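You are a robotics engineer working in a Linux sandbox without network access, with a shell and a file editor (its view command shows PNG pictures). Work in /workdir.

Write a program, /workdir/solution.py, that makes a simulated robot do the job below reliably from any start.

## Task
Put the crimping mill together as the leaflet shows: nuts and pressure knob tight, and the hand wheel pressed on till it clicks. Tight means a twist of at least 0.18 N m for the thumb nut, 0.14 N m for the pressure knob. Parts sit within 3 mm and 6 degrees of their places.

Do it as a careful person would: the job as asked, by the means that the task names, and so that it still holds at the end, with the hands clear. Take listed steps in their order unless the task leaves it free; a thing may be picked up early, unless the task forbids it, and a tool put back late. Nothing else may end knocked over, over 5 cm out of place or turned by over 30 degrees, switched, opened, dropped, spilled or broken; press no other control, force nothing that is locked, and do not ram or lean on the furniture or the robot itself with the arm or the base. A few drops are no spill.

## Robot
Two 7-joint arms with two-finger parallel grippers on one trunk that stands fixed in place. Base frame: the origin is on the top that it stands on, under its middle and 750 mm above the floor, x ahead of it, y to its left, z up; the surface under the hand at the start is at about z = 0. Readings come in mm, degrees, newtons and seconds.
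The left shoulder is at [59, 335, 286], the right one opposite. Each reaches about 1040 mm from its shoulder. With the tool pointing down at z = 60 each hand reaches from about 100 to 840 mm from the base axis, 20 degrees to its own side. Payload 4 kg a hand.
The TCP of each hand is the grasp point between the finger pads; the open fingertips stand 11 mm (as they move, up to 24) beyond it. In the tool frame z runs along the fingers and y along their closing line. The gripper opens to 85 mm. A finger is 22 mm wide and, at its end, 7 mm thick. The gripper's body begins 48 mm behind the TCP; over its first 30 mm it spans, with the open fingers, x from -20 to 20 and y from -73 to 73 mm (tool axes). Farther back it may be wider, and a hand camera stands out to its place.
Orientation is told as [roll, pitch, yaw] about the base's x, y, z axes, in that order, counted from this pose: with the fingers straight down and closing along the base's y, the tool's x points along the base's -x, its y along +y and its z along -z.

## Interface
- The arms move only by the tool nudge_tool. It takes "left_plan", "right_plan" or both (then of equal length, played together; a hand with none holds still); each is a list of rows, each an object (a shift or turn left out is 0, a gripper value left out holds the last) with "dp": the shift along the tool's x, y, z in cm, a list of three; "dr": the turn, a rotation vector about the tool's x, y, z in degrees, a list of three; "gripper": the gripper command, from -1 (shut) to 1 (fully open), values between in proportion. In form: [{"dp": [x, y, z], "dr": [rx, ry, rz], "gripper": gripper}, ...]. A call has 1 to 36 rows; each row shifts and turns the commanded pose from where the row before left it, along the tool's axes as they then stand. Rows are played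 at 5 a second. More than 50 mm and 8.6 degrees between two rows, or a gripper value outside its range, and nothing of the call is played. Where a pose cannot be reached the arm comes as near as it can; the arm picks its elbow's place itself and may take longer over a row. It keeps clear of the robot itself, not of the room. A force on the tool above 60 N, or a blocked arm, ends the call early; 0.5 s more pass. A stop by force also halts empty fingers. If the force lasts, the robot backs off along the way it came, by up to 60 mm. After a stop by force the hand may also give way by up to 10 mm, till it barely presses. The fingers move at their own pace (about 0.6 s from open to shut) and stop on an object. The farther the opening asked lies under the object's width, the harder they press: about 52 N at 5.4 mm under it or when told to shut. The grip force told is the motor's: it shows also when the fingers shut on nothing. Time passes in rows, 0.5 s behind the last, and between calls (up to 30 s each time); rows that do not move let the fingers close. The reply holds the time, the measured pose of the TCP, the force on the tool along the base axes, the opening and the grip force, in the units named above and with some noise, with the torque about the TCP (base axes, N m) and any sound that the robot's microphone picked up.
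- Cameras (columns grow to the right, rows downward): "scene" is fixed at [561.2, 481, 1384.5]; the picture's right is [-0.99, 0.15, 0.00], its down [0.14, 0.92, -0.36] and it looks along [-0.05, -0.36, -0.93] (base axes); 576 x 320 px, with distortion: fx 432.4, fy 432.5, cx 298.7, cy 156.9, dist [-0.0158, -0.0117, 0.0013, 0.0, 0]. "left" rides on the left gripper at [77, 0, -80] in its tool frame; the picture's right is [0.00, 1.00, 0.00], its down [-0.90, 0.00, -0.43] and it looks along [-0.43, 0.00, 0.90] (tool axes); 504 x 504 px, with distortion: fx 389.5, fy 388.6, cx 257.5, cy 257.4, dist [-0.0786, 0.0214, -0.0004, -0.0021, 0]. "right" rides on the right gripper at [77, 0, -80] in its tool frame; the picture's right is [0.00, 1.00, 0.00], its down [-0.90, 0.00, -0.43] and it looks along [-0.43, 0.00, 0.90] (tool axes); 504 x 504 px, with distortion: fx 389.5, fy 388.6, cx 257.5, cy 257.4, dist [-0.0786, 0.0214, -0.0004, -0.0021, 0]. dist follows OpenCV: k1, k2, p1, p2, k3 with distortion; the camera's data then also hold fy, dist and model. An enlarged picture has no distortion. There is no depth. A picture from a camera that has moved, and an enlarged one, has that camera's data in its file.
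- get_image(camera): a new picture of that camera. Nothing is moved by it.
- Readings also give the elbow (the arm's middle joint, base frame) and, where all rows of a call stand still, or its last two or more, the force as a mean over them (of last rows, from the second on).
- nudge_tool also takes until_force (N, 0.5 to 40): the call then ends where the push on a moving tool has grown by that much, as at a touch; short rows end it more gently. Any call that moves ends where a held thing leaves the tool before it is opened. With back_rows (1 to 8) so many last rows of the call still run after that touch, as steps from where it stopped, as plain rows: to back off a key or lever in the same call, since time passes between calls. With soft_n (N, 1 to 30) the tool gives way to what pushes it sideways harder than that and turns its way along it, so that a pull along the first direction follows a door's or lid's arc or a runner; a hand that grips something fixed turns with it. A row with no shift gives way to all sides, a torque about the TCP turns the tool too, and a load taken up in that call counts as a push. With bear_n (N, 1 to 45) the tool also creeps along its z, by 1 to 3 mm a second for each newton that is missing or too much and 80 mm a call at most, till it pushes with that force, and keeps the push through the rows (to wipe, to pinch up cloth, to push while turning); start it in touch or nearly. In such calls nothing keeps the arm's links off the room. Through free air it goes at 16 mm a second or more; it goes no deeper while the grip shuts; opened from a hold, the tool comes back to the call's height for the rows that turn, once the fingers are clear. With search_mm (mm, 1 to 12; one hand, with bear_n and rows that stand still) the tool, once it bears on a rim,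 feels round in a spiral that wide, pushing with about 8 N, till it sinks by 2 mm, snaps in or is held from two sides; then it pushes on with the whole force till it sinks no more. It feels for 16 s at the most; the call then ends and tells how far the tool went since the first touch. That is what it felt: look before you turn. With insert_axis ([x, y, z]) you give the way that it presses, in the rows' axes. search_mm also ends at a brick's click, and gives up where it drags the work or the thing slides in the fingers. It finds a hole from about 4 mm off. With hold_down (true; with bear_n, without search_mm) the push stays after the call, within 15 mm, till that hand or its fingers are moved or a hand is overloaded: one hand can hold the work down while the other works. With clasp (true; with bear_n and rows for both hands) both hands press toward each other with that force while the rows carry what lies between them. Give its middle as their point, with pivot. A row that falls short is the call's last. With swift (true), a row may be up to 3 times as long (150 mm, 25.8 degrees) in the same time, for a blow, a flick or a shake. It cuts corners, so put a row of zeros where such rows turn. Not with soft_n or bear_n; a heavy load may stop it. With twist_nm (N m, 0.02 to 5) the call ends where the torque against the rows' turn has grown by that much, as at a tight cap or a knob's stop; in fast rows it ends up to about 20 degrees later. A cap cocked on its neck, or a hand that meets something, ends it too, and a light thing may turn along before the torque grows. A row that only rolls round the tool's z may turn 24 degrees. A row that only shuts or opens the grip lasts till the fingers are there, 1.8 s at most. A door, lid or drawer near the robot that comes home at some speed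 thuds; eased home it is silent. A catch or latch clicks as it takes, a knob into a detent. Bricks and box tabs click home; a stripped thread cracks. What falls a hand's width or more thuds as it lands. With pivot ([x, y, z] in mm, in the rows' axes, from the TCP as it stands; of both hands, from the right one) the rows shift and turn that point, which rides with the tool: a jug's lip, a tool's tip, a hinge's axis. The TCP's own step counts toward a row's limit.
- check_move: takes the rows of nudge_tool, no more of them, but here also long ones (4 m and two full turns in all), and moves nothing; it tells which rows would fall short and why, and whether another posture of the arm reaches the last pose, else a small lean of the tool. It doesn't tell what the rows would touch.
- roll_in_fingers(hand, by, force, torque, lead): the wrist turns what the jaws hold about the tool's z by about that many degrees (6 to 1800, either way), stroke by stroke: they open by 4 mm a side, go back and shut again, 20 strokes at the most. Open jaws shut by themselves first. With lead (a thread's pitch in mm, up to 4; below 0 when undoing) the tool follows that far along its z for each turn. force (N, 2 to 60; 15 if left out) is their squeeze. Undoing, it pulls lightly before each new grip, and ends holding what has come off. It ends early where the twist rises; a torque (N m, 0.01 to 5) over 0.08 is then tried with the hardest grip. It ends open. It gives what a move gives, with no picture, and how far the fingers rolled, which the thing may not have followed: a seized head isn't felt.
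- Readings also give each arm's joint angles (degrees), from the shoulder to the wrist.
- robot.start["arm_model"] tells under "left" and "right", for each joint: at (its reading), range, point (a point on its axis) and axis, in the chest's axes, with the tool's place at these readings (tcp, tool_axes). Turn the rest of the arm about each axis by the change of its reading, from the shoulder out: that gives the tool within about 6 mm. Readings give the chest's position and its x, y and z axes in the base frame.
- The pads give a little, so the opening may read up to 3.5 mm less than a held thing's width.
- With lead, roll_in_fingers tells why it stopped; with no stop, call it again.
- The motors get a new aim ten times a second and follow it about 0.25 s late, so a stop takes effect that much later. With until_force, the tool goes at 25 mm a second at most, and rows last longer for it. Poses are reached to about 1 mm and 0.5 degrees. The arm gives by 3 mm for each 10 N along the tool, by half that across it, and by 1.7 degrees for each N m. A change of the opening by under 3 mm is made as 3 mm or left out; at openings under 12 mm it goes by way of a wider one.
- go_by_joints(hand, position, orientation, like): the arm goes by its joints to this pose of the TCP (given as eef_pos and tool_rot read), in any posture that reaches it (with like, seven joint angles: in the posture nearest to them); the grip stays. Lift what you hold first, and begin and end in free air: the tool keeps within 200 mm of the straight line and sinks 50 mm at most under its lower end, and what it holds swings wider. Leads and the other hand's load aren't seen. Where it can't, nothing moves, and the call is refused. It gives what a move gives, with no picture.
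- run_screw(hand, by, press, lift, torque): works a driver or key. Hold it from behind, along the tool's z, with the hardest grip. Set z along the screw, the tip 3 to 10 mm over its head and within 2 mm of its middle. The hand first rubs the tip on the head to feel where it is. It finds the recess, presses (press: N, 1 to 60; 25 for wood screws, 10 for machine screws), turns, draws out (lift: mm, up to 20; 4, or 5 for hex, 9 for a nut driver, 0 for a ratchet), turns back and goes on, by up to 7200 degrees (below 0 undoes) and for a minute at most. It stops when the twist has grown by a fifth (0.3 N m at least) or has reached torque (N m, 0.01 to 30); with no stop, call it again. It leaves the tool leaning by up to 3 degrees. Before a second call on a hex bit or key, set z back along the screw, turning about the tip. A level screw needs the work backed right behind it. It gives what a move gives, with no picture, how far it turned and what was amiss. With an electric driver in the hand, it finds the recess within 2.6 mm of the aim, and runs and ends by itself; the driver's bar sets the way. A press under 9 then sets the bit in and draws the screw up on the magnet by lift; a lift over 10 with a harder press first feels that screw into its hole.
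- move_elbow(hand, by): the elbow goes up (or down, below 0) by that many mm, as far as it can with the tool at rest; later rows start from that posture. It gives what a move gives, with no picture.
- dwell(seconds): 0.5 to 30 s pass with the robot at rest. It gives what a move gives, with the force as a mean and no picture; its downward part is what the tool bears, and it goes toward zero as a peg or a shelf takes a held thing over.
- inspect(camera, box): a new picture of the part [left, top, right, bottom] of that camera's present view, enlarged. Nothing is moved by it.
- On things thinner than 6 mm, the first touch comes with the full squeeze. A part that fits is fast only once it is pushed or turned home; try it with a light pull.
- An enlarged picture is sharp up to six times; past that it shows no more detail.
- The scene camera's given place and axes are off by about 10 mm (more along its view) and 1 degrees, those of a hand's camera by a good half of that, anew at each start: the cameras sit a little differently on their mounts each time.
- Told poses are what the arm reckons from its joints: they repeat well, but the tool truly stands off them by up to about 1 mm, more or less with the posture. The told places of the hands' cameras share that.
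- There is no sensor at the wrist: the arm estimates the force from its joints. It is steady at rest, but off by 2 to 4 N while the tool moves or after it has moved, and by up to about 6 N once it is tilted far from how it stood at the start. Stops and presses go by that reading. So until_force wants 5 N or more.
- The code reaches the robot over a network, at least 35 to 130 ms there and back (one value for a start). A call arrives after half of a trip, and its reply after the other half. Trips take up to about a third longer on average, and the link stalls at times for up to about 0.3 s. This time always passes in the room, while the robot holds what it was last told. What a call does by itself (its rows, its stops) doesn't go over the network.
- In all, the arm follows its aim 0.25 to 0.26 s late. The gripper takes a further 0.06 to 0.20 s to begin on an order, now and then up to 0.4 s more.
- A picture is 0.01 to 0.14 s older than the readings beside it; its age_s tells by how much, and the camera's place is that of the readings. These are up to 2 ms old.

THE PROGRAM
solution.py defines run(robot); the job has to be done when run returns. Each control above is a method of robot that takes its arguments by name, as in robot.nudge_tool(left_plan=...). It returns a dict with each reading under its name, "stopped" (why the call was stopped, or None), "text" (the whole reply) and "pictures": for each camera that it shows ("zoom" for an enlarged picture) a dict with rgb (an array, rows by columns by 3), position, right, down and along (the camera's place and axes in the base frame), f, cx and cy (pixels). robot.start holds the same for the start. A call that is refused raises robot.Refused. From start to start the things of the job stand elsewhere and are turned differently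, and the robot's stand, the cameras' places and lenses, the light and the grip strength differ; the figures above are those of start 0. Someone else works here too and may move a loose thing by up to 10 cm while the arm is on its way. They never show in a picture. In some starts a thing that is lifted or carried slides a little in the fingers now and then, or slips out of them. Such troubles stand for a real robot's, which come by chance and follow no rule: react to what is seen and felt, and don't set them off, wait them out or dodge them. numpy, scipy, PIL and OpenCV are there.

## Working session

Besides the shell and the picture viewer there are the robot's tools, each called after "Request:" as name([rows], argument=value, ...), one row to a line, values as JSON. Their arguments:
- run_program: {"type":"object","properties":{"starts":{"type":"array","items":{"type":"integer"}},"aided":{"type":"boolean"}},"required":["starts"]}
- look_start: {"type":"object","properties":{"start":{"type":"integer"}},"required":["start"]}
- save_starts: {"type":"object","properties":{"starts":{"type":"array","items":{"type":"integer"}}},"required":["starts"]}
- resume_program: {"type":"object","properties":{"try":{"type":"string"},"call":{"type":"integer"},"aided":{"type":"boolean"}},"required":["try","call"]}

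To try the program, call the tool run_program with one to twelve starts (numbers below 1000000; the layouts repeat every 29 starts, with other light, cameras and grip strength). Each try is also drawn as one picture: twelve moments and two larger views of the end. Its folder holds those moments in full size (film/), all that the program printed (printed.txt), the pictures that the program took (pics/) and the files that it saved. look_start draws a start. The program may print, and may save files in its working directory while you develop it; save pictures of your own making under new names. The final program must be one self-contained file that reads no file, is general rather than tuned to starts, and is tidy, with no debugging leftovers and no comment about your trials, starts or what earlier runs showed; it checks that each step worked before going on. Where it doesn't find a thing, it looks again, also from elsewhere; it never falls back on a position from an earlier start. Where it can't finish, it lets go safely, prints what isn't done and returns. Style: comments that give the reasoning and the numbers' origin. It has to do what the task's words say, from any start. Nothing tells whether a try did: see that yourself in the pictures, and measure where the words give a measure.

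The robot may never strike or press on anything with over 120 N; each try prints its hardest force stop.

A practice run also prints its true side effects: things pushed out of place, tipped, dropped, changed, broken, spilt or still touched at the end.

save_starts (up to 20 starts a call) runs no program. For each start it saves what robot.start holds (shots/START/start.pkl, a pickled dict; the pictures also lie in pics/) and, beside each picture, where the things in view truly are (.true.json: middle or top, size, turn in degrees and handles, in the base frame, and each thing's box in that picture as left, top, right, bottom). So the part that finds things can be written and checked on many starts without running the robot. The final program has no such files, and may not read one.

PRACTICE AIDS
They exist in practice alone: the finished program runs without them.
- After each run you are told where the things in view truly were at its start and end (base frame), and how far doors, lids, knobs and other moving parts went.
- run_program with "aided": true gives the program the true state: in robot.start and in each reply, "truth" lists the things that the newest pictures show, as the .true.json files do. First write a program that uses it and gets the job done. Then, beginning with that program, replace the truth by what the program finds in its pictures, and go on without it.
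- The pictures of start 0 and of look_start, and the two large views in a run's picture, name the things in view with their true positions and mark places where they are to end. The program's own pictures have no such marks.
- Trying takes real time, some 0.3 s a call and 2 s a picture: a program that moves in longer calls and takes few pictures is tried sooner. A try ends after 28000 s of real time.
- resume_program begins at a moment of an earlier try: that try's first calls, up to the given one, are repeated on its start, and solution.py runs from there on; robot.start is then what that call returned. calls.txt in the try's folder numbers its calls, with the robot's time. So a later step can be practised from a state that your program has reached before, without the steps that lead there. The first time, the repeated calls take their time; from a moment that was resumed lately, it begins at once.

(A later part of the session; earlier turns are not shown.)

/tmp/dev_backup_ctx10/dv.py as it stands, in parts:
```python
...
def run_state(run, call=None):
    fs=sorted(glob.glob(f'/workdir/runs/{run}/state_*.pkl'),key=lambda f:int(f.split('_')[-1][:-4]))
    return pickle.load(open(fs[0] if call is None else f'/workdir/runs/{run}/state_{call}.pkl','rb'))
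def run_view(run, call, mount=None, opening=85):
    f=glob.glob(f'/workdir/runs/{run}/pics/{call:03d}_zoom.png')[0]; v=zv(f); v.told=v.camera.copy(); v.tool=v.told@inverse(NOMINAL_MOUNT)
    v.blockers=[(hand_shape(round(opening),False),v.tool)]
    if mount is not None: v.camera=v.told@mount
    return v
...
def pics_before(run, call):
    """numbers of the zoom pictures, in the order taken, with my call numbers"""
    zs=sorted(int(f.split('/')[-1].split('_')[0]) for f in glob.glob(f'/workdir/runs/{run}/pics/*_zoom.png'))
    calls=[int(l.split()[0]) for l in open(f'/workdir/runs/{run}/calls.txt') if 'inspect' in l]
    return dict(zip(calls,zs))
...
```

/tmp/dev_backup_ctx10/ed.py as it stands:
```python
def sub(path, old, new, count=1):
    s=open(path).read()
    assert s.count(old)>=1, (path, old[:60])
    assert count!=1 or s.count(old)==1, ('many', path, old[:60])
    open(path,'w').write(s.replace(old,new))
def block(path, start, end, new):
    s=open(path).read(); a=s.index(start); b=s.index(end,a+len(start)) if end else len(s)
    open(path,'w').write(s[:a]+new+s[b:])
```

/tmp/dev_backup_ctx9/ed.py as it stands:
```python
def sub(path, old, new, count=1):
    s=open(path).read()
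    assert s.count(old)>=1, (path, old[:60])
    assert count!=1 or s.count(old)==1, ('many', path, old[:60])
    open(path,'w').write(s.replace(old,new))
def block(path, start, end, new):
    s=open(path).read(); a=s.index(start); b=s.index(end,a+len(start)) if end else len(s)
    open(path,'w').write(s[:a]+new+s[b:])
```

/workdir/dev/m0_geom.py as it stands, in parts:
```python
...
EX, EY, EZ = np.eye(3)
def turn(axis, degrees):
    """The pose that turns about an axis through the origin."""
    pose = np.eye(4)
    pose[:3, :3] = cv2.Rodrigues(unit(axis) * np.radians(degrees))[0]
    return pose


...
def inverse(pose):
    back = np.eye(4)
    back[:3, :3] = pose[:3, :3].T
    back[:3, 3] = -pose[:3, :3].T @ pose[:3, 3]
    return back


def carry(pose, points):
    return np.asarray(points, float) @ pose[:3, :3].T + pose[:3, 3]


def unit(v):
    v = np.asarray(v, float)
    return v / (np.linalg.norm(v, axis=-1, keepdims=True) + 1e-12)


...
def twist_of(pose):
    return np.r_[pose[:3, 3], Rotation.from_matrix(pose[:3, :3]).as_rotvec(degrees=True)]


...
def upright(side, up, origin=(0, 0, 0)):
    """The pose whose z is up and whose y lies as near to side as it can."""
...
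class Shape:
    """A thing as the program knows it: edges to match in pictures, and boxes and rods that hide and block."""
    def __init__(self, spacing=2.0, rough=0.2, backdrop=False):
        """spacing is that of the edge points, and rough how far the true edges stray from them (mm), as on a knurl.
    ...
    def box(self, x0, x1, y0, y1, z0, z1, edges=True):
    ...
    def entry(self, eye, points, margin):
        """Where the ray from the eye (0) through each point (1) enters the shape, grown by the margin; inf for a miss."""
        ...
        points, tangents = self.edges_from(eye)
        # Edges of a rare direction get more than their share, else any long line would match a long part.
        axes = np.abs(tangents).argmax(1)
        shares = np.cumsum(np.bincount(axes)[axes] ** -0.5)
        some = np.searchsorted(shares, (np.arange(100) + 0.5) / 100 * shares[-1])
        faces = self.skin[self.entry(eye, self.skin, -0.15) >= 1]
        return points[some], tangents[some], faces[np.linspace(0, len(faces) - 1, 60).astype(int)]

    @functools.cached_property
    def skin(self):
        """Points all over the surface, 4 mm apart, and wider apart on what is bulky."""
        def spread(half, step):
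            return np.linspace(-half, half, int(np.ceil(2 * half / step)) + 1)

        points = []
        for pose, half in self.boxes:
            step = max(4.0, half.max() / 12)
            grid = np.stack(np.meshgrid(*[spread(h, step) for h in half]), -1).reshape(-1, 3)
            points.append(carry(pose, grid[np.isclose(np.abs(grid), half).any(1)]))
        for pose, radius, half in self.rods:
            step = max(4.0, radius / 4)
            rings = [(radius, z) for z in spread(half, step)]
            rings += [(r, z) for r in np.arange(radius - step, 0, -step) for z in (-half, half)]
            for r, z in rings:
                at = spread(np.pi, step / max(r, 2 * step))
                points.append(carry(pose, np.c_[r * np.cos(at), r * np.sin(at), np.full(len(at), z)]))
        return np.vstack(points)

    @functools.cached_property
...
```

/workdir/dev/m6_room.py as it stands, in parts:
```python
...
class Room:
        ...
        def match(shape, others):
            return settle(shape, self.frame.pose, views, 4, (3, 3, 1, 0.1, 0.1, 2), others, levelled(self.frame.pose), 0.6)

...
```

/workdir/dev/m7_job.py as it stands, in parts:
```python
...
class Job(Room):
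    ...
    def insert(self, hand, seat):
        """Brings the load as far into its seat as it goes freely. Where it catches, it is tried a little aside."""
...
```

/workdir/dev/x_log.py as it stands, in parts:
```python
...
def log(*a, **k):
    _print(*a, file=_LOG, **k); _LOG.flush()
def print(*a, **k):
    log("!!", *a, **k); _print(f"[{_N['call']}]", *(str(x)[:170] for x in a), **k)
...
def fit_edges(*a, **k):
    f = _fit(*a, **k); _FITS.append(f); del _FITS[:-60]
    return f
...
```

```bash
cd /workdir/dev && cat m6_room.py
```

```text
# ---------------------------------------------------------------- what is known of the room
SURE = 0.57     # the merit from which a part counts as seen; what merely looks like one stays below that
LEVEL = [np.eye(4)]
# What lies in and round each tray. The first two lie on the fixtures in the tray's +y half.
CONTENTS = {ROLLER_TRAY: (UPPER, LOWER, GUIDE, LOW, TOP, MIDDLE), YOKE_TRAY: (YOKE, BAR, DELIVERY, FEED, WHEEL, KNOB, NUT)}
MILL_FLOORS = (BASE_TOP, TABLE_TOP, YOKE_TOP)       # the level faces of the mill, on which a part could come to lie


class Room:
    """The two hands and all that they have seen."""

    def __init__(self, robot):
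        self.link = Link(robot)
        self.hands = [Hand(self.link, side) for side in ("left", "right")]
        self.stand, self.frame, self.leaflet = Thing(STAND, np.eye(4)), None, None
        self.trays, self.parts = [], []

    def standing(self, *without):
        """All things whose place is known and that no hand holds, but for these."""
        held = [hand.load for hand in self.hands]
        return [thing for thing in (self.stand, self.frame, self.leaflet, *self.trays, *self.parts)
                if thing and not thing.lost and thing not in held and thing not in without]

    def fitted(self):
        return [thing for thing in self.parts if thing.seat is not None]

    def loose(self, kind):
        return [thing for thing in self.parts if thing.kind is kind and thing.seat is None and not thing.lost]

    def lost(self, kind):
        return [thing for thing in self.parts if thing.kind is kind and thing.lost]

    def missing(self, kind):
        return len(kind.seats) - sum(thing.kind is kind and not thing.lost for thing in self.parts)

    def relief(self, *without):
        return Relief(self.standing(*without), 0.0 if self.leaflet else TALLEST)

    def around(self, thing, pose=None, without=()):
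        """The shapes and poses of what stands near enough to hide some of a thing."""
        middle = carry(thing.pose if pose is None else pose, thing.kind.middle)
        near = [(other.kind.shape, other.pose) for other in self.standing(thing, *without)
                if np.linalg.norm(other.middle - middle) < other.kind.radius + thing.kind.radius + 30]
        return near + [(hand.load.kind.shape, hand.pose @ hand.load_pose) for hand in self.hands
                       if hand.load and hand.load is not thing]

    def floor_at(self, point):
        """The height of the level face under a point."""
        if (np.abs(carry(inverse(self.frame.pose), point)[:2]) < BASE_HALF).all():
            return max((floor for floor in MILL_FLOORS if floor < point[2]), default=BASE_TOP)
        return TRAY_FLOOR * any((np.abs(carry(inverse(tray.pose), point)[:2]) < TRAY_HALF).all() for tray in self.trays)

    def grounded(self, kind, pose):
        """The pose with the part right on the floor, if it is within 3 mm of that: heights are what is seen least well."""
        points = carry(pose, kind.shape.skin)
        feet = points[points[:, 2] < points[:, 2].min() + 0.5]
        gap = feet[:, 2].min() - self.floor_at(feet.mean(0) + 3 * EZ)
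        return shift(0, 0, -gap * (abs(gap) < 3)) @ pose

    def mill(self):
        """The frame with all that has been fitted to it, as one kind of thing."""
        if not self.fitted():
            return FRAME
        shape = Shape(rough=0.4)
        shape.include(FRAME.shape, np.eye(4))
        for thing in self.fitted():
            shape.include(thing.kind.shape, thing.seat)
        shape.skin = FRAME.shape.skin       # so that the frame's colour is expected on the frame alone
        return Kind("mill", shape, FRAME.colour, HALF_TURN[:1])

    def move_frame(self, pose):
        self.frame.pose = pose
        for thing in self.fitted():
            thing.pose = pose @ thing.seat

    # -------- where the hands go
    def other(self, hand):
        return self.hands[1 - self.hands.index(hand)]

    def hand_for(self, point):
        return min(self.hands, key=lambda hand: np.linalg.norm(hand.shoulder - point))

    def make_way_for(self, hand):
        idle = self.other(hand)
        if apart(idle.pose, idle.rest)[0] > 20:
            idle.go_home(self.relief())

    def viewpoints(self, hand, point, distances):
        """Poses of the tool, within easy reach, that have the point in the middle of the picture: (poses, costs)."""
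        poses = np.array([shift(point - carry(pose @ NOMINAL_MOUNT, distance * EZ)) @ pose
                          for distance in distances for pose in pointing_down(15, 30)])
        costs, relief, outline = hand.strain(poses), self.relief(), hand.outline()[::3]
        usable = [n for n in np.flatnonzero(costs < 2) if relief.lift(carry(poses[n], outline), 12) < -15]
        return poses[usable], costs[usable]

    def go_over(self, hand, point, distance, sight=-EZ, unlike=None):
        """Aims the camera at a point, as nearly along the sight as the arm allows, but from beside an unlike view."""
        self.make_way_for(hand)
        poses, costs = self.viewpoints(hand, point, (distance, distance + 50))
        if not len(poses):
            raise Trouble(f"the {hand.side} camera can't be aimed at {np.round(point)}")
        sights = (poses @ NOMINAL_MOUNT)[:, :3, 2]
        costs = costs + 12 * (1 - sights @ unit(sight)) + 0.004 * apart_in_turn(hand.pose, poses)
        if unlike:
            costs += 8 * np.maximum(0.45 - np.linalg.norm(sights - unlike.camera[:3, 2], axis=1), 0)
        hand.travel(poses[costs.argmin()], self.relief())

    def views_over(self, place, distance=420):
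        """Two sharp views of a place on the table, 25 degrees apart. From 420 mm they show all within 250 mm of it."""
        hand = self.hand_for(place)
        self.go_over(hand, place, distance)
        first = hand.panorama()
        self.go_over(hand, place, distance, unlike=first)
        return [first, hand.panorama()]

    # -------- the frame, and the cameras by it
    def likely_frame_places(self):
        if self.frame:
            yield self.frame.pose[:3, 3]
        for hand in self.hands:
            hand.go_home(self.relief())
        picture = self.link.call("get_image", camera="scene")["pictures"]["scene"]
        scene = View(picture["rgb"], picture["f"], (picture["cx"], picture["cy"]),
                     upright(picture["down"], picture["along"], picture["position"]))
        # The frame has to stand where both hands reach it.
        yield from (pose[:3, 3] for _, pose in search(scene, self.mill(), LEVEL, (500, 0), 400, 3))
        yield from np.array(list(itertools.product((550, 350), (0, -220, 220), (0,))), float)

    def find_frame(self):
        for place in self.likely_frame_places():
            hand = next((hand for hand in self.hands if hand.load), self.hand_for(place))
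            self.go_over(hand, place, 420)
            views = [hand.look()]
            if self.frame and self.sight_frame(views):
                return
            fit = recognise(views, self.mill(), LEVEL, place, 130, (10, 10, 10, 2, 2, 10))
            if fit.support > 0.4:
                self.frame = self.frame or Thing(FRAME, fit.pose)
                # The frame is the same when turned by half, but the parts on it keep their sides.
                before = self.frame.pose
                either = [levelled(fit.pose) @ twin for twin in FRAME.twins]
                self.move_frame(min(either, key=lambda pose: apart(pose, before)[1]))
                if self.sight_frame(views):
                    return
                self.move_frame(before)
        raise Trouble("the frame isn't seen anywhere")

    def sight_frame(self, views):
        """Takes the frame's pose afresh from these pictures; False if they show that it isn't where it stood."""
        def match(shape, others):
            return settle(shape, self.frame.pose, views, 4, (3, 3, 1, 0.1, 0.1, 2), others, levelled(self.frame.pose), 0.6)

        fit = match(FRAME.shape, self.around(self.frame))
        # Where little of the frame shows, its parts have to bear it out. They have play, so they give a rougher pose.
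        if self.fitted() and (fit.count < 100 or fit.support <= 0.5):
            whole = match(self.mill().shape, self.around(self.frame, without=self.fitted()))
            fit = fit if min(fit.support, whole.support) > 0.5 and apart(fit.pose, whole.pose)[0] < 4 else whole
        if fit.support > 0.5:
            self.move_frame(fit.pose)
        return fit.support > 0.5 or fit.count < 40

    def calibrate(self, hand, distance, count):
        """Finds how the camera truly sits on the hand: seen from all sides, the frame must stand at one place."""
        self.make_way_for(hand)
        poses, costs = self.viewpoints(hand, self.frame.middle, (distance,))
        steep = (poses @ NOMINAL_MOUNT)[:, 2, 2] < -0.65
        poses, costs, chosen = poses[steep], costs[steep], []
        if len(poses) < count:
            raise Trouble(f"the {hand.side} camera can't be brought over the frame")
        for _ in range(count):      # each one as unlike the others as can be, in its turn and in its tilt
            unlike = [0.15 * apart_in_turn(pose, poses) + 57 * np.linalg.norm(poses[:, 2, :3] - pose[2, :3], axis=1)
                      for pose in chosen]
            chosen.append(poses[np.argmax(np.min(unlike, axis=0, initial=90) - 8 * costs)])
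        views = []
        for goal in sorted(chosen, key=lambda pose: hand.outward * -wrist_roll(pose, hand.forearms(wrist_of(pose)))):
            hand.travel(goal, self.relief())
            views.append(hand.look(self.frame.middle, 270))
        for reach in (40, 10, 5):
            self.fit_mount(hand, views, reach)

    def fit_mount(self, hand, views, reach):
        """Brings the camera's mount and the frame's pose into line with views that are off by reach mm at most."""
        known = self.frame.pose
        heights = [shift(0, 0, known[2, 3] + z * reach / 3) for z in (-1, 0, 1)]
        fits = [recognise([view], FRAME, heights, known[:3, 3], reach, (10, 10, 10, 2, 2, 3),
                          lambda pose: apart(pose, known)[1] < 25) for view in views]
        good = [(view, fit) for view, fit in zip(views, fits) if fit.support > max(0.4, 0.7 * max(f.support for f in fits))]
        if len(good) < 3:
            raise Trouble(f"the {hand.side} camera shows the frame in only {len(good)} pictures")
        # Beside what the picture leaves open, the arm's told pose is off by about 0.3 mm and 0.1 degrees.
        weights = [np.linalg.cholesky(np.linalg.inv(np.linalg.inv(fit.information) + np.diag([0.09] * 3 + [0.01] * 3))).T
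                   for _, fit in good]
        sights = [(view.told, inverse(view.camera) @ fit.pose) for view, fit in good]

        def misses(x):
            mount, frame = small_move(x[:6]), known @ small_move(x[6:])
            each = [weight @ twist_of(inverse(frame) @ told @ mount @ seen) for weight, (told, seen) in zip(weights, sights)]
            # The frame stands level on the table; without that, its height would pass for the camera's.
            return np.concatenate([*each, x[:6] / (6, 6, 6, 0.6, 0.6, 0.6), frame[2, [0, 1, 3]] / (0.001, 0.001, 0.3)])

        found = least_squares(misses, np.r_[twist_of(hand.mount), np.zeros(6)], loss="soft_l1", f_scale=2).x
        hand.mount = small_move(found[:6])
        self.move_frame(levelled(known @ small_move(found[6:])))
        for view in views:
            view.camera = view.told @ hand.mount

    # -------- leaflet, trays and parts
    def find_leaflet(self, hand):
        """The leaflet is what the hands could knock over. It faces the frame, so it is sought from over the frame."""
        centre = self.frame.pose[:3, 3]
        for turned in (0, 55, -55, 110, -110, 180):
            way = turn(EZ, heading(-centre) + turned)[:3, 0]
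            point = centre + 280 * way + 120 * EZ
            for _ in range(3):
                views = self.stereo_views(hand, point, 0.4 * way - EZ)
                pose = leaflet_in(views) if views else None
                if pose is None:
                    break
                # Its ends are known only if all of it was in view.
                way, aimed, point = pose[:3, 1], point, carry(pose, LEAFLET.middle)
                if np.linalg.norm(point - aimed) < 70:
                    self.leaflet = Thing(LEAFLET, settle(LEAFLET.shape, pose, views, 8, (8, 3, 1, 0.2, 0.2, 1)).pose)
                    hand.leaflet = self.other(hand).leaflet = self.leaflet.pose
                    return
        raise Trouble("the leaflet isn't seen, so the hands can't go down safely")

    def stereo_views(self, hand, point, sight):
        """Two views of a point, from places 90 mm apart with the camera turned alike; none if it is out of reach."""
        if not len(self.viewpoints(hand, point, (520, 570))[0]):
            return []
        self.go_over(hand, point, 520, sight)
        first = hand.panorama()
        beside = np.array([shift(90 * turn(EZ, way)[:3, 0]) @ hand.aim for way in range(0, 360, 45)])
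        hand.travel(beside[np.argmin(hand.strain(beside) + np.abs((beside - hand.aim)[:, :3, 3] @ sight) / 40)], self.relief())
        return [first, hand.panorama()]

    def find_trays(self):
        """Looks all round the frame, first to its two sides along the leaflet, and lists what lies in each tray."""
        for way in (0, 180, 315, 225, 270):
            place = self.frame.pose[:3, 3] + 300 * (self.leaflet.pose @ turn(EZ, way))[:3, 0]
            if len(self.trays) == 2 or any(np.linalg.norm(tray.middle - place) < 200 for tray in self.trays):
                continue
            hand, spread = self.hand_for(place), (10, 10, 2, 0.3, 0.3, 5)
            self.go_over(hand, place, 420)
            fit = recognise([hand.look()], BARE_TRAY, LEVEL, place, 130, spread)
            if fit.support > 0.4:
                views = self.views_over(fit.pose[:3, 3])
                fit = max(recognise(views, BARE_TRAY, LEVEL, fit.pose[:3, 3], 40, spread),
                          settle(BARE_TRAY.shape, fit.pose, views, 10, spread), key=lambda fit: fit.support)
                if fit.support > 0.6:
                    self.list_contents(Thing(BARE_TRAY, levelled(fit.pose)), views)

    def list_contents(self, tray, views):
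        """Tells by what lies on its fixtures which tray this is and how it is turned, and lists its parts."""
        self.trays.append(tray)
        expected = PARTS
        for rank, (kind, contents) in itertools.product((0, 1), CONTENTS.items()):
            found = kind not in [other.kind for other in self.trays] and self.pick_out(views, contents[rank], tray.middle)
            if found:
                tray.kind, expected = kind, contents
                tray.pose = tray.pose @ turn(EZ, 180 * (carry(inverse(tray.pose), found[0].middle)[1] < 0))
                break
        for kind in expected:
            self.pick_out(views, kind, tray.middle)

    def scenery(self):
        return [(thing.kind.shape, thing.pose) for thing in self.standing(*self.trays)]

    def pick_out(self, views, kind, centre):
        """Adds the missing parts of a kind that the views show within 250 mm of the centre, and returns them."""
        if not self.missing(kind):
            return []
        others = self.scenery()
        places = likely_places(views, kind, [shift(0, 0, 3) @ rest for rest in kind.rests] + kind.stored, centre, 250, others)
        if np.linalg.norm((centre - self.frame.middle)[:2]) < 150:
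            for floor in MILL_FLOORS:
                rests = [shift(0, 0, floor) @ rest for rest in kind.rests]
                places += likely_places(views, kind, rests, self.frame.middle, 90, others)[:2]
        return self.admit(kind, [read_part(views, kind, place, self.floor_at(place), others) for place in places])

    def admit(self, kind, readings):
        """Adds the missing parts for which these readings (merit, pose) are sure enough, and returns them."""
        found = []
        for score, pose in sorted((reading for reading in readings if reading[0] > SURE), key=lambda reading: -reading[0]):
            part = Thing(kind, pose)
            # Each time that a closer look has shown nothing at a place, it takes more to believe in a part there.
            doubt = 0.05 * sum(np.linalg.norm(part.middle - thing.middle) < 10 for thing in self.lost(kind))
            if score > SURE + doubt and self.missing(kind) and all(
                    np.linalg.norm(part.middle - thing.middle) > min(kind.radius, thing.kind.radius, 20)
                    for thing in self.parts if not thing.lost):
                found.append(part)
                self.parts.append(part)
        return found

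    def seek(self, kind):
        """Looks for missing parts of a kind: where one was last, in the trays, on the mill, and then farther out."""
        trays = [tray.middle for tray in sorted(self.trays, key=lambda tray: kind not in CONTENTS.get(tray.kind, ()))]
        last = [thing.middle * (1, 1, 0) for thing in self.lost(kind)[-1:]]
        centres = [*last, *trays[:1], self.frame.pose[:3, 3], *trays[1:]]
        for distance in (420, 300):
            ring = [centre + 0.6 * distance * turn(EZ, way)[:3, 0] for centre in centres for way in range(0, 360, 60)]
            looked = []
            for place in (*centres, *ring):
                if all(np.linalg.norm(place - other) > 0.3 * distance for other in looked) and len(
                        self.viewpoints(self.hand_for(place), place, (distance, distance + 50))[0]):
                    looked.append(place)
                    views = self.views_over(place, distance)
                    for sought in (kind, *(other for other in PARTS if other is not kind)):
                        self.pick_out(views, sought, place)
                    if self.missing(kind) and any(np.linalg.norm(place - other) < 0.65 * distance for other in last):
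                        self.admit(kind, [read_tumbled(views, kind, place, 120, self.scenery())])
                    if not self.missing(kind):
                        return
        raise Impasse(f"a {kind.name} isn't seen anywhere")

    def survey(self):
        self.find_frame()
        hand = self.hand_for(self.frame.middle)
        if not self.leaflet:
            self.calibrate(hand, 400, 4)
            self.find_leaflet(hand)
        for hand in (hand, self.other(hand)):
            self.calibrate(hand, 280, 6)
        self.find_trays()
```

```bash
cd /workdir/runs && cat > /tmp/stat2.py <<'E'
import re,glob,collections
S=collections.defaultdict(list)
for d in sorted(glob.glob('029_*')+glob.glob('030_*')):
    plan=None;seen=False
    for l in open(d+'/log.txt'):
        m=re.match(r'   plan (\w+ ?\w*?) +(PARK)?.*tilt (\d+) lean (\d+) hold (\S+)',l)
        if m: plan=m;seen=False
        m=re.match(r'   load firm (\S+) n (\d+) slid (\S+) (SLID)? moved \[(.*?)\]',l)
        if m and plan and not seen:
            seen=True
            t=[float(x) for x in m[5].split()]
            if int(plan[3])<12 and int(plan[4])<12:
                S[plan[1].strip()].append((bool(m[4]),t[0],t[2],t[4],m[1],m[3],d[9:]))
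for k,v in S.items():
    print(k,len(v)); print('   ',' '.join(f"({x:.1f},{z:.1f},{a:.0f}|{f[1:]}>{s[1:]}|{d})" for sl,x,z,a,f,s,d in v if sl))
E
python3 /tmp/stat2.py
```

```text
feed table 13
    (0.5,3.2,-0|.36>.84|58)
delivery table 16
    (-0.5,4.9,1|.32>.96|90) (-0.3,3.5,-0|.51>.85|93)
paper guide 29
    (-1.6,1.5,2|.78>.94|58) (6.1,3.7,-18|.64>.90|77) (-4.9,3.0,6|.55>.65|109) (-1.7,2.5,-3|.73>.84|109) (-0.8,2.7,-2|.69>.84|111) (-2.0,3.4,-2|.64>.87|113) (-3.0,2.5,7|.50>.68|113) (-1.5,3.3,-2|.70>.92|113) (-2.0,2.4,3|.69>.89|92) (-4.1,3.6,6|.54>.85|92) (-2.0,2.7,1|.70>.93|92) (-1.6,4.9,2|.44>.97|93) (-1.2,4.6,0|.56>.96|97)
low bearing 26
    (0.9,2.3,-2|.52>.97|60)
lower roller 10
    
middle bearing 20
    
upper roller 10
    
top bearing 22
    
pressure bar 11
    (0.8,-1.0,-2|.74>.85|58) (1.5,0.1,-2|.77>.85|97)
yoke 11
    (0.3,5.2,-0|.59>.96|58) (-0.1,6.6,0|.30>.91|77)
thumb nut 24
    (-2.5,1.1,7|.80>.99|58)
pressure knob 6
    
```

View /workdir/runs/030_start113/s0297_load.jpg

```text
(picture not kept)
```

```bash
cd /workdir/dev && sed -n 95,271p m0_geom.py; cat dv.py
```

```text
def turned_about(pose, rotation, point):
    return shift(point) @ rotation @ shift(-np.asarray(point)) @ pose


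def levelled(pose):
    return upright(pose[:3, 1], EZ, pose[:3, 3])


def information_about(axes, spread):
    """A spread (mm, degrees) that holds in these axes, given in a part's own, as an information matrix for the part."""
    back = axes[:3, :3].T
    lever = np.cross(np.eye(3), axes[:3, 3]).T * np.pi / 180
    change = np.block([[back, back @ lever], [np.zeros((3, 3)), back]])
    return change.T @ np.diag(1 / np.square(np.array(spread, float))) @ change


# ---------------------------------------------------------------- shapes
class Shape:
    """A thing as the program knows it: edges to match in pictures, and boxes and rods that hide and block."""

    def __init__(self, spacing=2.0, rough=0.2, backdrop=False):
        """spacing is that of the edge points, and rough how far the true edges stray from them (mm), as on a knurl.

        A backdrop is a thing in whose outline others are to be sought.
        """
        self.spacing, self.rough, self.backdrop = spacing, rough, backdrop
        self.points, self.tangents, self.sunk = np.zeros((0, 3)), np.zeros((0, 3)), np.zeros(0)
        self.boxes, self.rods, self.outlined = [], [], []

    def add_edge(self, points, tangents, sunk=0.0):
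        """sunk is the depth of an edge that lies in a hollow which the boxes leave out."""
        self.points, self.tangents = np.vstack([self.points, points]), np.vstack([self.tangents, tangents])
        self.sunk = np.r_[self.sunk, np.full(len(points), sunk)]

    def line(self, a, b, sunk=0.0):
        a, b = np.array(a, float), np.array(b, float)
        count = max(1, int(np.linalg.norm(b - a) / self.spacing))
        at = (np.arange(count)[:, None] + 0.5) / count
        self.add_edge(a + (b - a) * at, np.tile(unit(b - a), (count, 1)), sunk)

    def rectangle(self, x0, x1, y0, y1, z, sunk=0.0):
        corners = [(x0, y0, z), (x1, y0, z), (x1, y1, z), (x0, y1, z)]
        for a, b in zip(corners, corners[1:] + corners[:1]):
            self.line(a, b, sunk)

    def slot(self, x, y, z, half_width, half_length, chamfer):
        """A slot along y in a top face: the outer and the inner edge of its chamfer."""
        for wider in (0, chamfer):
            self.rectangle(x - half_width - wider, x + half_width + wider, y - half_length - wider,
                           y + half_length + wider, z - chamfer + wider, chamfer - wider)

    def arc(self, centre, axis, radius, first=0, last=360, least=4):
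        """Part of a circle round a coordinate axis (0, 1 or 2); angles count from the next axis."""
        u, v = np.eye(3)[(axis + 1) % 3], np.eye(3)[(axis + 2) % 3]
        count = max(least, int(np.radians(last - first) * radius / self.spacing))
        at = np.radians(first + (last - first) * (np.arange(count)[:, None] + 0.5) / count)
        self.add_edge(centre + radius * (np.cos(at) * u + np.sin(at) * v), np.cos(at) * v - np.sin(at) * u)

    def box(self, x0, x1, y0, y1, z0, z1, edges=True):
        low, high = np.minimum((x0, y0, z0), (x1, y1, z1)), np.maximum((x0, y0, z0), (x1, y1, z1))
        self.boxes.append((shift((low + high) / 2), (high - low) / 2))
        if edges:
            self.rectangle(x0, x1, y0, y1, z0)
            self.rectangle(x0, x1, y0, y1, z1)
            for x, y in itertools.product((x0, x1), (y0, y1)):
                self.line((x, y, z0), (x, y, z1))

    def rod(self, centre, axis, first, last, radius, rims=(1, 1), outline=True):
        """A cylinder along a coordinate axis, from centre + first to centre + last."""
        along = np.eye(3)[axis]
        entry = (shift(centre + along * (first + last) / 2) @ swing(EZ, along), radius, abs(last - first) / 2)
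        self.rods.append(entry)
        if outline:
            self.outlined.append(entry)
        for end, wanted in zip((first, last), rims):
            if wanted:
                self.arc(centre + along * end, axis, radius)

    def include(self, other, pose):
        """Adds another shape, which stands at this pose."""
        self.add_edge(carry(pose, other.points), other.tangents @ pose[:3, :3].T, other.sunk)
        for mine, its in ((self.boxes, other.boxes), (self.rods, other.rods), (self.outlined, other.outlined)):
            mine += [(pose @ place, *sizes) for place, *sizes in its]

    def edges_from(self, eye):
        """The edge points that this eye sees and their tangents, with the outlines that the rods have from there."""
        points, tangents = [self.points], [self.tangents]
        for pose, radius, half in self.outlined:
            local = carry(inverse(pose), eye)
            reach = np.hypot(*local[:2])
            if reach > 1.5 * radius:
                count = max(2, int(2 * half / self.spacing))
                z = ((np.arange(count) + 0.5) / count * 2 - 1) * half
                for side in (-1, 1):
                    at = np.arctan2(local[1], local[0]) + side * np.arccos(radius / reach)
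                    touch = np.tile((radius * np.cos(at), radius * np.sin(at)), (count, 1))
                    points.append(carry(pose, np.c_[touch, z]))
                    tangents.append(np.tile(pose[:3, 2], (count, 1)))
        points, tangents = np.vstack(points), np.vstack(tangents)
        probes = points.copy()
        probes[:len(self.sunk), 2] += self.sunk
        seen = (self.entry(eye, probes, -0.15) >= 1) & (np.abs((unit(points - eye) * tangents).sum(1)) < 0.97)
        return points[seen], tangents[seen]

    def entry(self, eye, points, margin):
        """Where the ray from the eye (0) through each point (1) enters the shape, grown by the margin; inf for a miss."""
        first = np.full(len(points), np.inf)
        with np.errstate(divide="ignore", invalid="ignore"):
            for pose, half in self.boxes:
                start, ray = (eye - pose[:3, 3]) @ pose[:3, :3], pose[:3, :3].T @ (points - eye).T
                t0, t1 = (-half - margin - start)[:, None] / ray, (half + margin - start)[:, None] / ray
                enter, leave = np.minimum(t0, t1).max(0), np.maximum(t0, t1).min(0)
                first = np.where((enter < leave) & (leave > 0) & (enter < first), enter, first)
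            for pose, radius, half in self.rods:
                start, ray = (eye - pose[:3, 3]) @ pose[:3, :3], (points - eye) @ pose[:3, :3]
                a, b = (ray[:, :2] ** 2).sum(1), ray[:, :2] @ start[:2]
                root = np.sqrt(b * b - a * (start[:2] @ start[:2] - (radius + margin) ** 2))
                t0, t1 = (-half - margin - start[2]) / ray[:, 2], (half + margin - start[2]) / ray[:, 2]
                enter = np.maximum((-b - root) / a, np.minimum(t0, t1))
                leave = np.minimum((-b + root) / a, np.maximum(t0, t1))
                first = np.where((enter < leave) & (leave > 0) & (enter < first), enter, first)
        return first

    def sketch(self, eye):
        """A thinned-out look from the eye's side: 100 edge points, their tangents, and 60 points on the faces."""
        return self.sketch_from(tuple(np.rint(unit(eye - self.middle) * 8)))

    @functools.cache
    def sketch_from(self, direction):
        eye = self.middle + 20 * self.radius * unit(direction)
        points, tangents = self.edges_from(eye)
        # Edges of a rare direction get more than their share, else any long line would match a long part.
        axes = np.abs(tangents).argmax(1)
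        shares = np.cumsum(np.bincount(axes)[axes] ** -0.5)
        some = np.searchsorted(shares, (np.arange(100) + 0.5) / 100 * shares[-1])
        faces = self.skin[self.entry(eye, self.skin, -0.15) >= 1]
        return points[some], tangents[some], faces[np.linspace(0, len(faces) - 1, 60).astype(int)]

    def skin(self):
        """Points all over the surface, 4 mm apart, and wider apart on what is bulky."""
        def spread(half, step):
            return np.linspace(-half, half, int(np.ceil(2 * half / step)) + 1)

        points = []
        for pose, half in self.boxes:
            step = max(4.0, half.max() / 12)
            grid = np.stack(np.meshgrid(*[spread(h, step) for h in half]), -1).reshape(-1, 3)
            points.append(carry(pose, grid[np.isclose(np.abs(grid), half).any(1)]))
        for pose, radius, half in self.rods:
            step = max(4.0, radius / 4)
            rings = [(radius, z) for z in spread(half, step)]
            rings += [(r, z) for r in np.arange(radius - step, 0, -step) for z in (-half, half)]
            for r, z in rings:
                at = spread(np.pi, step / max(r, 2 * step))
                points.append(carry(pose, np.c_[r * np.cos(at), r * np.sin(at), np.full(len(at), z)]))
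        return np.vstack(points)

    def corners(self):
        """For each box and rod, the points that span it."""
        cube, at = np.array(list(itertools.product((-1, 1), repeat=3))), np.radians(np.arange(0, 720, 30))
        drum = np.c_[np.cos(at), np.sin(at), np.repeat((-1, 1), 12)]
        return ([carry(pose, cube * half) for pose, half in self.boxes]
                + [carry(pose, drum * (radius, radius, half)) for pose, radius, half in self.rods])

    def middle(self):
        return (self.skin.min(0) + self.skin.max(0)) / 2

    def radius(self):
        return np.linalg.norm(self.skin - self.middle, axis=1).max()


import pickle,sys,glob,time
import numpy as np, cv2
from sheet import sheet
np.set_printoptions(precision=2,suppress=True,linewidth=170)
def load(*names):
    for n in names:
        exec(compile(open(f'/workdir/dev/{n}.py').read(),n+'.py','exec'),globals())
def cam_of(p):
    C=np.eye(4); M=np.array([p['right'],p['down'],p['along']]).T
    U,_,V=np.linalg.svd(M); C[:3,:3]=U@V; C[:3,3]=p['position']; return C
def overlay(view,items,scale=1,others=()):
    im=cv2.resize(view.rgb,None,fx=scale,fy=scale,interpolation=cv2.INTER_CUBIC) if scale!=1 else view.rgb.copy()
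    im=np.ascontiguousarray(im)
    for k,(sh,T) in enumerate(items):
        pts,_=view.edges_of(sh,T,others)
        for u in view.project(carry(T,pts)):
            u=(u+.5)*scale-.5
            cv2.circle(im,(int(round(u[0]*16)),int(round(u[1]*16))),14,[(0,255,0),(0,80,255),(255,255,0),(255,0,255)][k%4],-1,cv2.LINE_AA,4)
    return im
import json
def zv(f):
    j=json.load(open(f[:-4]+'.json')); rgb=np.ascontiguousarray(cv2.imread(f)[:,:,::-1])
    told=upright(j['down'],j['along'],j['position'])
    return View(rgb,j['f'],(j['cx'],j['cy']),told,[(hand_shape(85,False),told@inverse(NOMINAL_MOUNT))])
def sv(S,k):
    d=S['views'][k]
    return View(cv2.imdecode(d['rgb'],1),d['f'],d['c'],d['camera'],[(hand_shape(85,False),d['told']@inverse(NOMINAL_MOUNT))] if k!='scene' else [])
load(*[f[:-3] for f in sorted(glob.glob('m[0-8]_*.py'))])
def run_state(run, call=None):
    fs=sorted(glob.glob(f'/workdir/runs/{run}/state_*.pkl'),key=lambda f:int(f.split('_')[-1][:-4]))
    return pickle.load(open(fs[0] if call is None else f'/workdir/runs/{run}/state_{call}.pkl','rb'))
def run_view(run, call, mount=None, opening=85):
    f=glob.glob(f'/workdir/runs/{run}/pics/{call:03d}_zoom.png')[0]; v=zv(f); v.told=v.camera.copy(); v.tool=v.told@inverse(NOMINAL_MOUNT)
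    v.blockers=[(hand_shape(round(opening),False),v.tool)]
    if mount is not None: v.camera=v.told@mount
    return v
def pano(run, first, mount):
    h=Hand.__new__(Hand); h.lens={'rgb':np.zeros((504,504,3)),'f':389.5}; it=iter(range(first,first+4))
    h.picture=lambda box: run_view(run,next(it),mount)
    return h.panorama()
KINDS = {k.name: k for k in (*PARTS, FRAME, ROLLER_TRAY, YOKE_TRAY, BARE_TRAY, LEAFLET)}
def job_from(run, call):
    st=run_state(run,call)
    class R: pass
    r=R(); r.start=dict(st["readings"], pictures={s: h[2] for s, h in zip(("left", "right"), st["hands"])})
    job=Job(r)
    def th(n,p,s,d,l=False):
        t=Thing(KINDS[n],p); t.seat,t.set_down,t.lost=s,d,l; return t
    job.frame, job.leaflet = th(*st["frame"]), th(*st["leaflet"])
    job.trays, job.parts = [th(*t) for t in st["trays"]], [th(*t) for t in st["parts"]]
    for h,(m,o,_) in zip(job.hands,st["hands"]): h.mount,h.offset=m,o; h.aim=h.pose; h.leaflet=job.leaflet.pose
    return job
def place(h,P):
    h.link.readings[f'{h.side}_eef_pos']=P[:3,3]-h.offset; h.link.readings[f'{h.side}_tool_rot']=Rotation.from_matrix((P@inverse(FINGERS_DOWN))[:3,:3]).as_euler('xyz',degrees=True); h.aim=h.pose
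def told(p,r):
    P=shift(p); P[:3,:3]=Rotation.from_euler('xyz',r,degrees=True).as_matrix(); return P@FINGERS_DOWN
def pics_before(run, call):
    """numbers of the zoom pictures, in the order taken, with my call numbers"""
    zs=sorted(int(f.split('/')[-1].split('_')[0]) for f in glob.glob(f'/workdir/runs/{run}/pics/*_zoom.png'))
    calls=[int(l.split()[0]) for l in open(f'/workdir/runs/{run}/calls.txt') if 'inspect' in l]
    return dict(zip(calls,zs))
def graded(view,shape,pose,others=(),scale=2,crop=None):
    pts,n=view.edges_of(shape,pose,others); px=view.project(carry(pose,pts)); pl,st=view.steps_across(px,n,3)
    al=max(1.2,.2*view.scale_at(pose[:3,3])); ag=(np.sqrt(np.clip((st-FAINT)/(PLAIN-FAINT),0,1))*(np.abs(pl)<al)).max(1)
    im=cv2.resize(view.rgb,None,fx=scale,fy=scale,interpolation=cv2.INTER_CUBIC)
    for u,a in zip(px,ag):
        u=(u+.5)*scale-.5; cv2.circle(im,(int(u[0]*16),int(u[1]*16)),20,(0,255,0) if a>.5 else (255,0,0),-1,cv2.LINE_AA,4)
    return im
```

```bash
cd /workdir/dev && export OMP_NUM_THREADS=1 && cat > /tmp/v.py <<'E'
import sys; sys.path.insert(0,'/workdir/dev')
from dv import *
import re
ims=[]
for run,call in (('030_start113',260),('030_start113',310),('030_start113',280),('030_start113',336),('030_start113',297),('030_start113',271)):
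    pb=pics_before(run,0); cs=[c for c in pb if c<=call]
    c=cs[-2] if call in(297,271) else cs[-1]
    im=cv2.imread(f'/workdir/runs/{run}/pics/{pb[c]:03d}_zoom.png'); ims.append(im[:504,:504])
cv2.imwrite('/tmp/a.png',np.vstack([np.hstack(ims[:3]),np.hstack(ims[3:])]))
E
python3 /tmp/v.py
```

```text
(no output)
```

View /tmp/a.png

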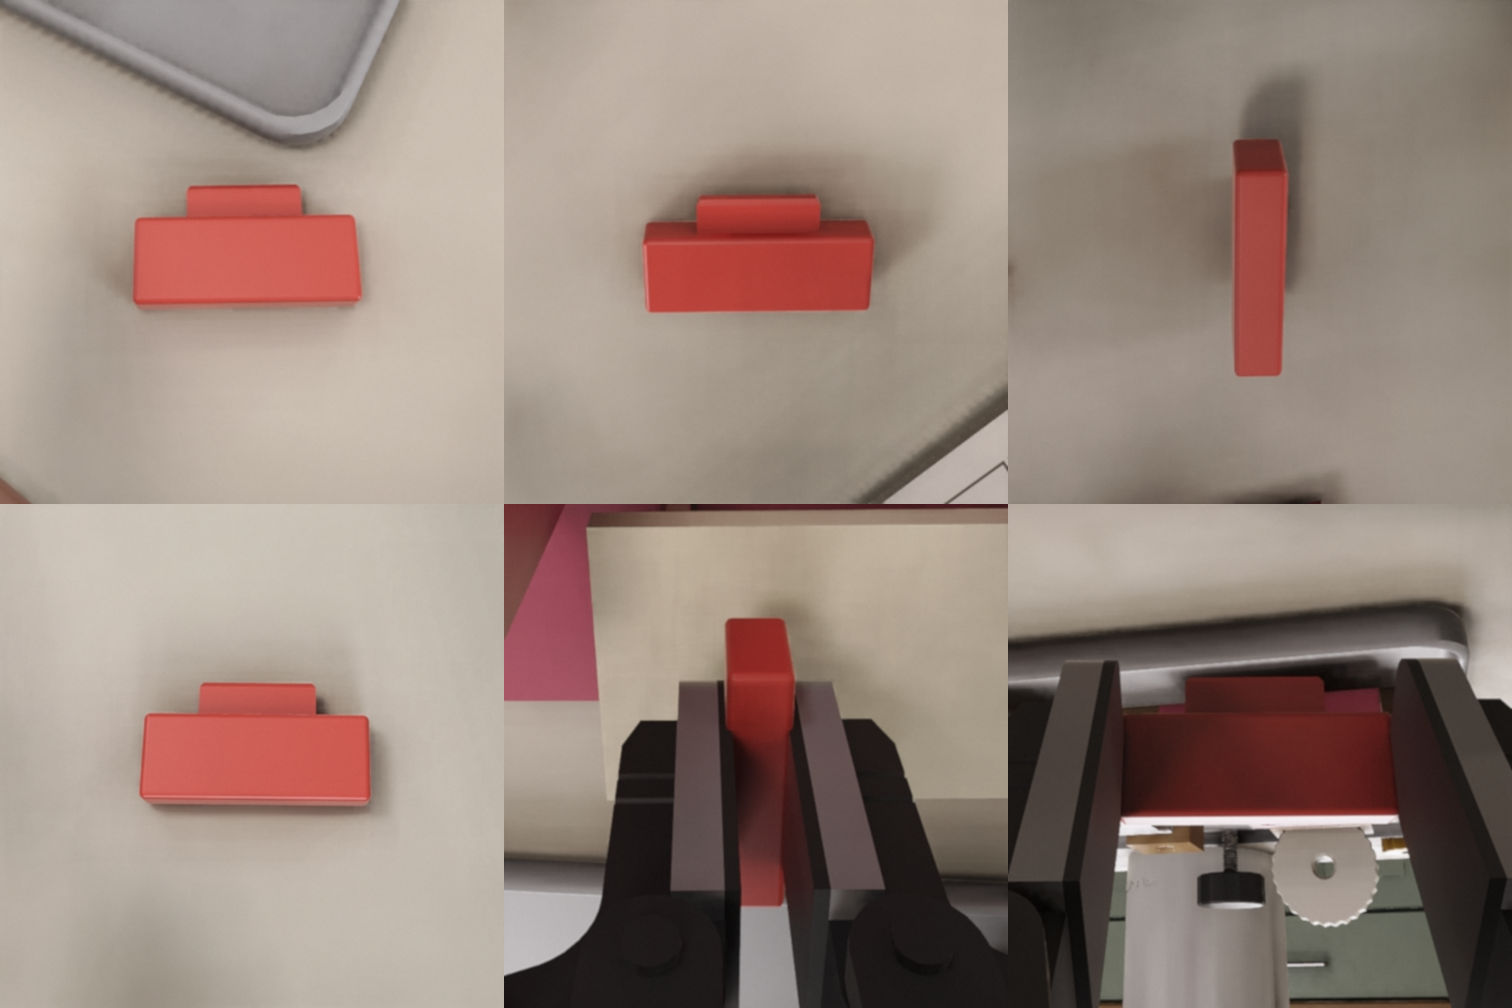

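```bash
cd /workdir/dev && cp -r /workdir/dev /tmp/dev_backup_ctx11 && export OMP_NUM_THREADS=1 && cat > _e.py <<'E'
from ed import *
sub('m0_geom.py','''    def __init__(self, spacing=2.0, rough=0.2, backdrop=False):
        """spacing is that of the edge points, and rough how far the true edges stray from them (mm), as on a knurl.

        A backdrop is a thing in whose outline others are to be sought.
        """
        self.spacing, self.rough, self.backdrop = spacing, rough, backdrop
''','''    def __init__(self, spacing=2.0, rough=0.2, backdrop=False, fillet=0.0):
        """spacing is that of the edge points, and rough how far the true edges stray from them (mm), as on a knurl.

        A backdrop is a thing in whose outline others are to be sought. fillet is the radius of its boxes' edges.
        """
        self.spacing, self.rough, self.backdrop, self.fillet = spacing, rough, backdrop, fillet
''')
sub('m0_geom.py','''        points, tangents = [self.points], [self.tangents]
        for pose, radius, half in self.outlined:''','''        points, tangents = [self.points], [self.tangents]
        for pose, radius, half in self.outlined:''')
sub('m0_geom.py','''        seen = (self.entry(eye, probes, -0.15) >= 1) & (np.abs((unit(points - eye) * tangents).sum(1)) < 0.97)
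''','''        seen = (self.entry(eye, probes, -0.15) >= 1) & (np.abs((unit(points - eye) * tangents).sum(1)) < 0.97)
        if self.fillet:
            # A rounded edge shows up to 0.41 radii inside the sharp one; an outline, less so as a face comes edge on.
            outward, across = self.diagonals, unit(np.cross(tangents, points - eye))
            facing = np.abs((outward * across).sum(1, keepdims=True))
            points = points - self.fillet * outward * (2 ** 0.5 - 1 / np.where(facing > 0.5 ** 0.5, facing, 1))
''')
sub('m0_geom.py','''    @functools.cached_property
    def corners(self):''','''    @functools.cached_property
    def diagonals(self):
        """For each edge point the way out of its box, midway between the two faces."""
        ways = np.zeros_like(self.points)
        for pose, half in self.boxes:
            local = carry(inverse(pose), self.points)
            on_faces = np.isclose(np.abs(local), half)
            own = (on_faces.sum(1) == 2) & (np.abs(local) < half + 1e-6).all(1)
            ways[own] = (np.sign(local) * on_faces)[own] @ pose[:3, :3].T / 2 ** 0.5
        return ways

    @functools.cached_property
    def corners(self):''')
E
python3 _e.py && cat > /tmp/v.py <<'E'
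import sys; sys.path.insert(0,'/workdir/dev')
from dv import *
import re,dv
def gs(r,top=10,bot=-3.7):
    s=Shape(1.13,fillet=r); s.box(-4,4,-19,19,bot,top); s.box(-1.5,1.5,-10.1,10.1,-10,bot); return s
shapes=[gs(0),gs(.6),gs(.9),gs(1.2)]
for d in sorted(glob.glob('/workdir/runs/029_*')+glob.glob('/workdir/runs/030_*')):
    run=d.split('/')[-1]; plan=None; pb=None
    for l in open(d+'/log.txt'):
        m=re.match(r'      #(\d+) .* w=(\S+)',l)
        if m: call,w=int(m[1]),float(m[2])
        m=re.match(r'   plan (\w+ ?\w*?) +(PARK\S*.*?)?(left|right).*tilt (\d+) lean (\d+) hold (\S+)',l)
        if m: plan=m;seen=False
        m=re.match(r'   load firm (\S+) n (\d+) slid (\S+) (SLID)? moved \[(.*?)\]',l)
        if m and plan and not seen and plan[1].strip()=='paper guide' and m[4] and w<10 and int(plan[5])<12:
            seen=True; pb=pb or pics_before(run,0)
            cs=[c for c in pb if c>call][:2]
            mount=run_state(run)['hands'][plan[3]=='right'][0]
            vs=[run_view(run,pb[c],mount,w) for c in cs]; tool=vs[0].tool
            t=np.array([float(x) for x in m[5].split()])
            out=[]
            for sh in shapes:
                fs=[]
                for z in (18,21,24,27):
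                  for a in (0,-18):
                    P=upright(EX,-EZ,(0,0,z)); P=turn(EY,a)@P
                    fs.append(fit_edges(sh,tool@P,vs,3,(.3,4,5,10,.5,.5)))
                f=max(fs,key=lambda f:f.support); out.append((f.support,inverse(tool)@f.pose))
            ref=out[0][1]
            print(run[4:],call,t[[0,2,4]],' | '.join(f"{s:.2f} {np.round((t+twist_of(P@inverse(ref)))[[0,2,4]],1)}" for s,P in out))
E
python3 /tmp/v.py
```

```text
start58 321 [-1.64  1.49  1.61] 0.92 [-1.6  1.5  1.6] | 0.91 [-0.9 -1.5  4.9] | 0.90 [-0.4 -0.2  1.8] | 0.88 [-0.  -0.7  1.8]
start64 164 [-0.86  1.22  0.4 ] 0.88 [-0.9  1.2  0.4] | 0.84 [ 0.2 -0.4  0.2] | 0.82 [ 0.7 -1.2  0.4] | 0.82 [ 0.8 -1.4  1.1]
start74 151 [-1.32  1.28  1.34] 0.95 [-1.3  1.3  1.3] | 0.86 [-0.2 -0.3  1.7] | 0.85 [ 0.1 -0.8  1.8] | 0.84 [ 0.6 -1.5  1.9]
start77 166 [  6.09   3.66 -18.46] 0.77 [  6.1   3.7 -18.5] | 0.77 [  6.8   2.7 -18.4] | 0.79 [  7.1   2.3 -18.4] | 0.78 [  7.4   1.7 -18.4]
start109 442 [-1.69  2.54 -2.68] 0.83 [-1.7  2.5 -2.7] | 0.85 [-1.1 -0.6  1. ] | 0.84 [-0.7 -1.3  1.2] | 0.80 [-0.1 -2.2  1.6]
start111 294 [-1.14  1.26  0.01] 0.81 [-1.1  1.3  0. ] | 0.79 [-0.3  0.2  0.1] | 0.75 [ 0.4 -1.   0.8] | 0.75 [ 0.9 -1.6  0.9]
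start111 362 [-0.79  2.71 -2.47] 0.85 [-0.8  2.7 -2.5] | 0.74 [ 0.2  1.2 -1.9] | 0.76 [ 0.7  0.6 -1.7] | 0.76 [ 1.2 -0.2 -1.5]
start113 288 [-1.99  3.37 -1.73] 0.87 [-2.   3.4 -1.7] | 0.83 [-1.   1.9 -1.3] | 0.81 [-0.5  1.3 -1.1] | 0.80 [-0.2  0.8 -1. ]
start113 396 [-1.53  3.3  -1.7 ] 0.89 [-1.5  3.3 -1.7] | 0.83 [-0.6  1.9 -1.2] | 0.82 [-0.   1.1 -1. ] | 0.80 [ 0.3  0.6 -0.9]
start90 202 [-0.62  3.84 -4.69] 0.87 [-0.6  3.8 -4.7] | 0.79 [ 0.2  2.4 -4.2] | 0.79 [ 0.7  1.5 -4. ] | 0.87 [ 1.4  3.2 -7.7]
start92 173 [-2.03  2.4   2.6 ] 0.89 [-2.   2.4  2.6] | 0.87 [-0.9  0.6  3.1] | 0.87 [-0.5  0.   3.2] | 0.84 [-0.1 -0.7  3.4]
start92 236 [-2.01  2.69  0.73] 0.92 [-2.   2.7  0.7] | 0.89 [-0.9  0.9  1.3] | 0.85 [-0.4  0.1  1.5] | 0.81 [ 0.1 -0.8  1.8]
start93 252 [-1.64  4.9   1.53] 0.97 [-1.6  4.9  1.5] | 0.93 [-1.   3.9  1.6] | 0.89 [-0.6  3.3  1.6] | 0.89 [-0.2  2.5  1.8]
start97 182 [-1.18  4.58  0.14] 0.95 [-1.2  4.6  0.1] | 0.93 [-0.3  3.3  0.4] | 0.91 [-0.1  3.   0.3] | 0.88 [0.3 2.4 0.4]
```

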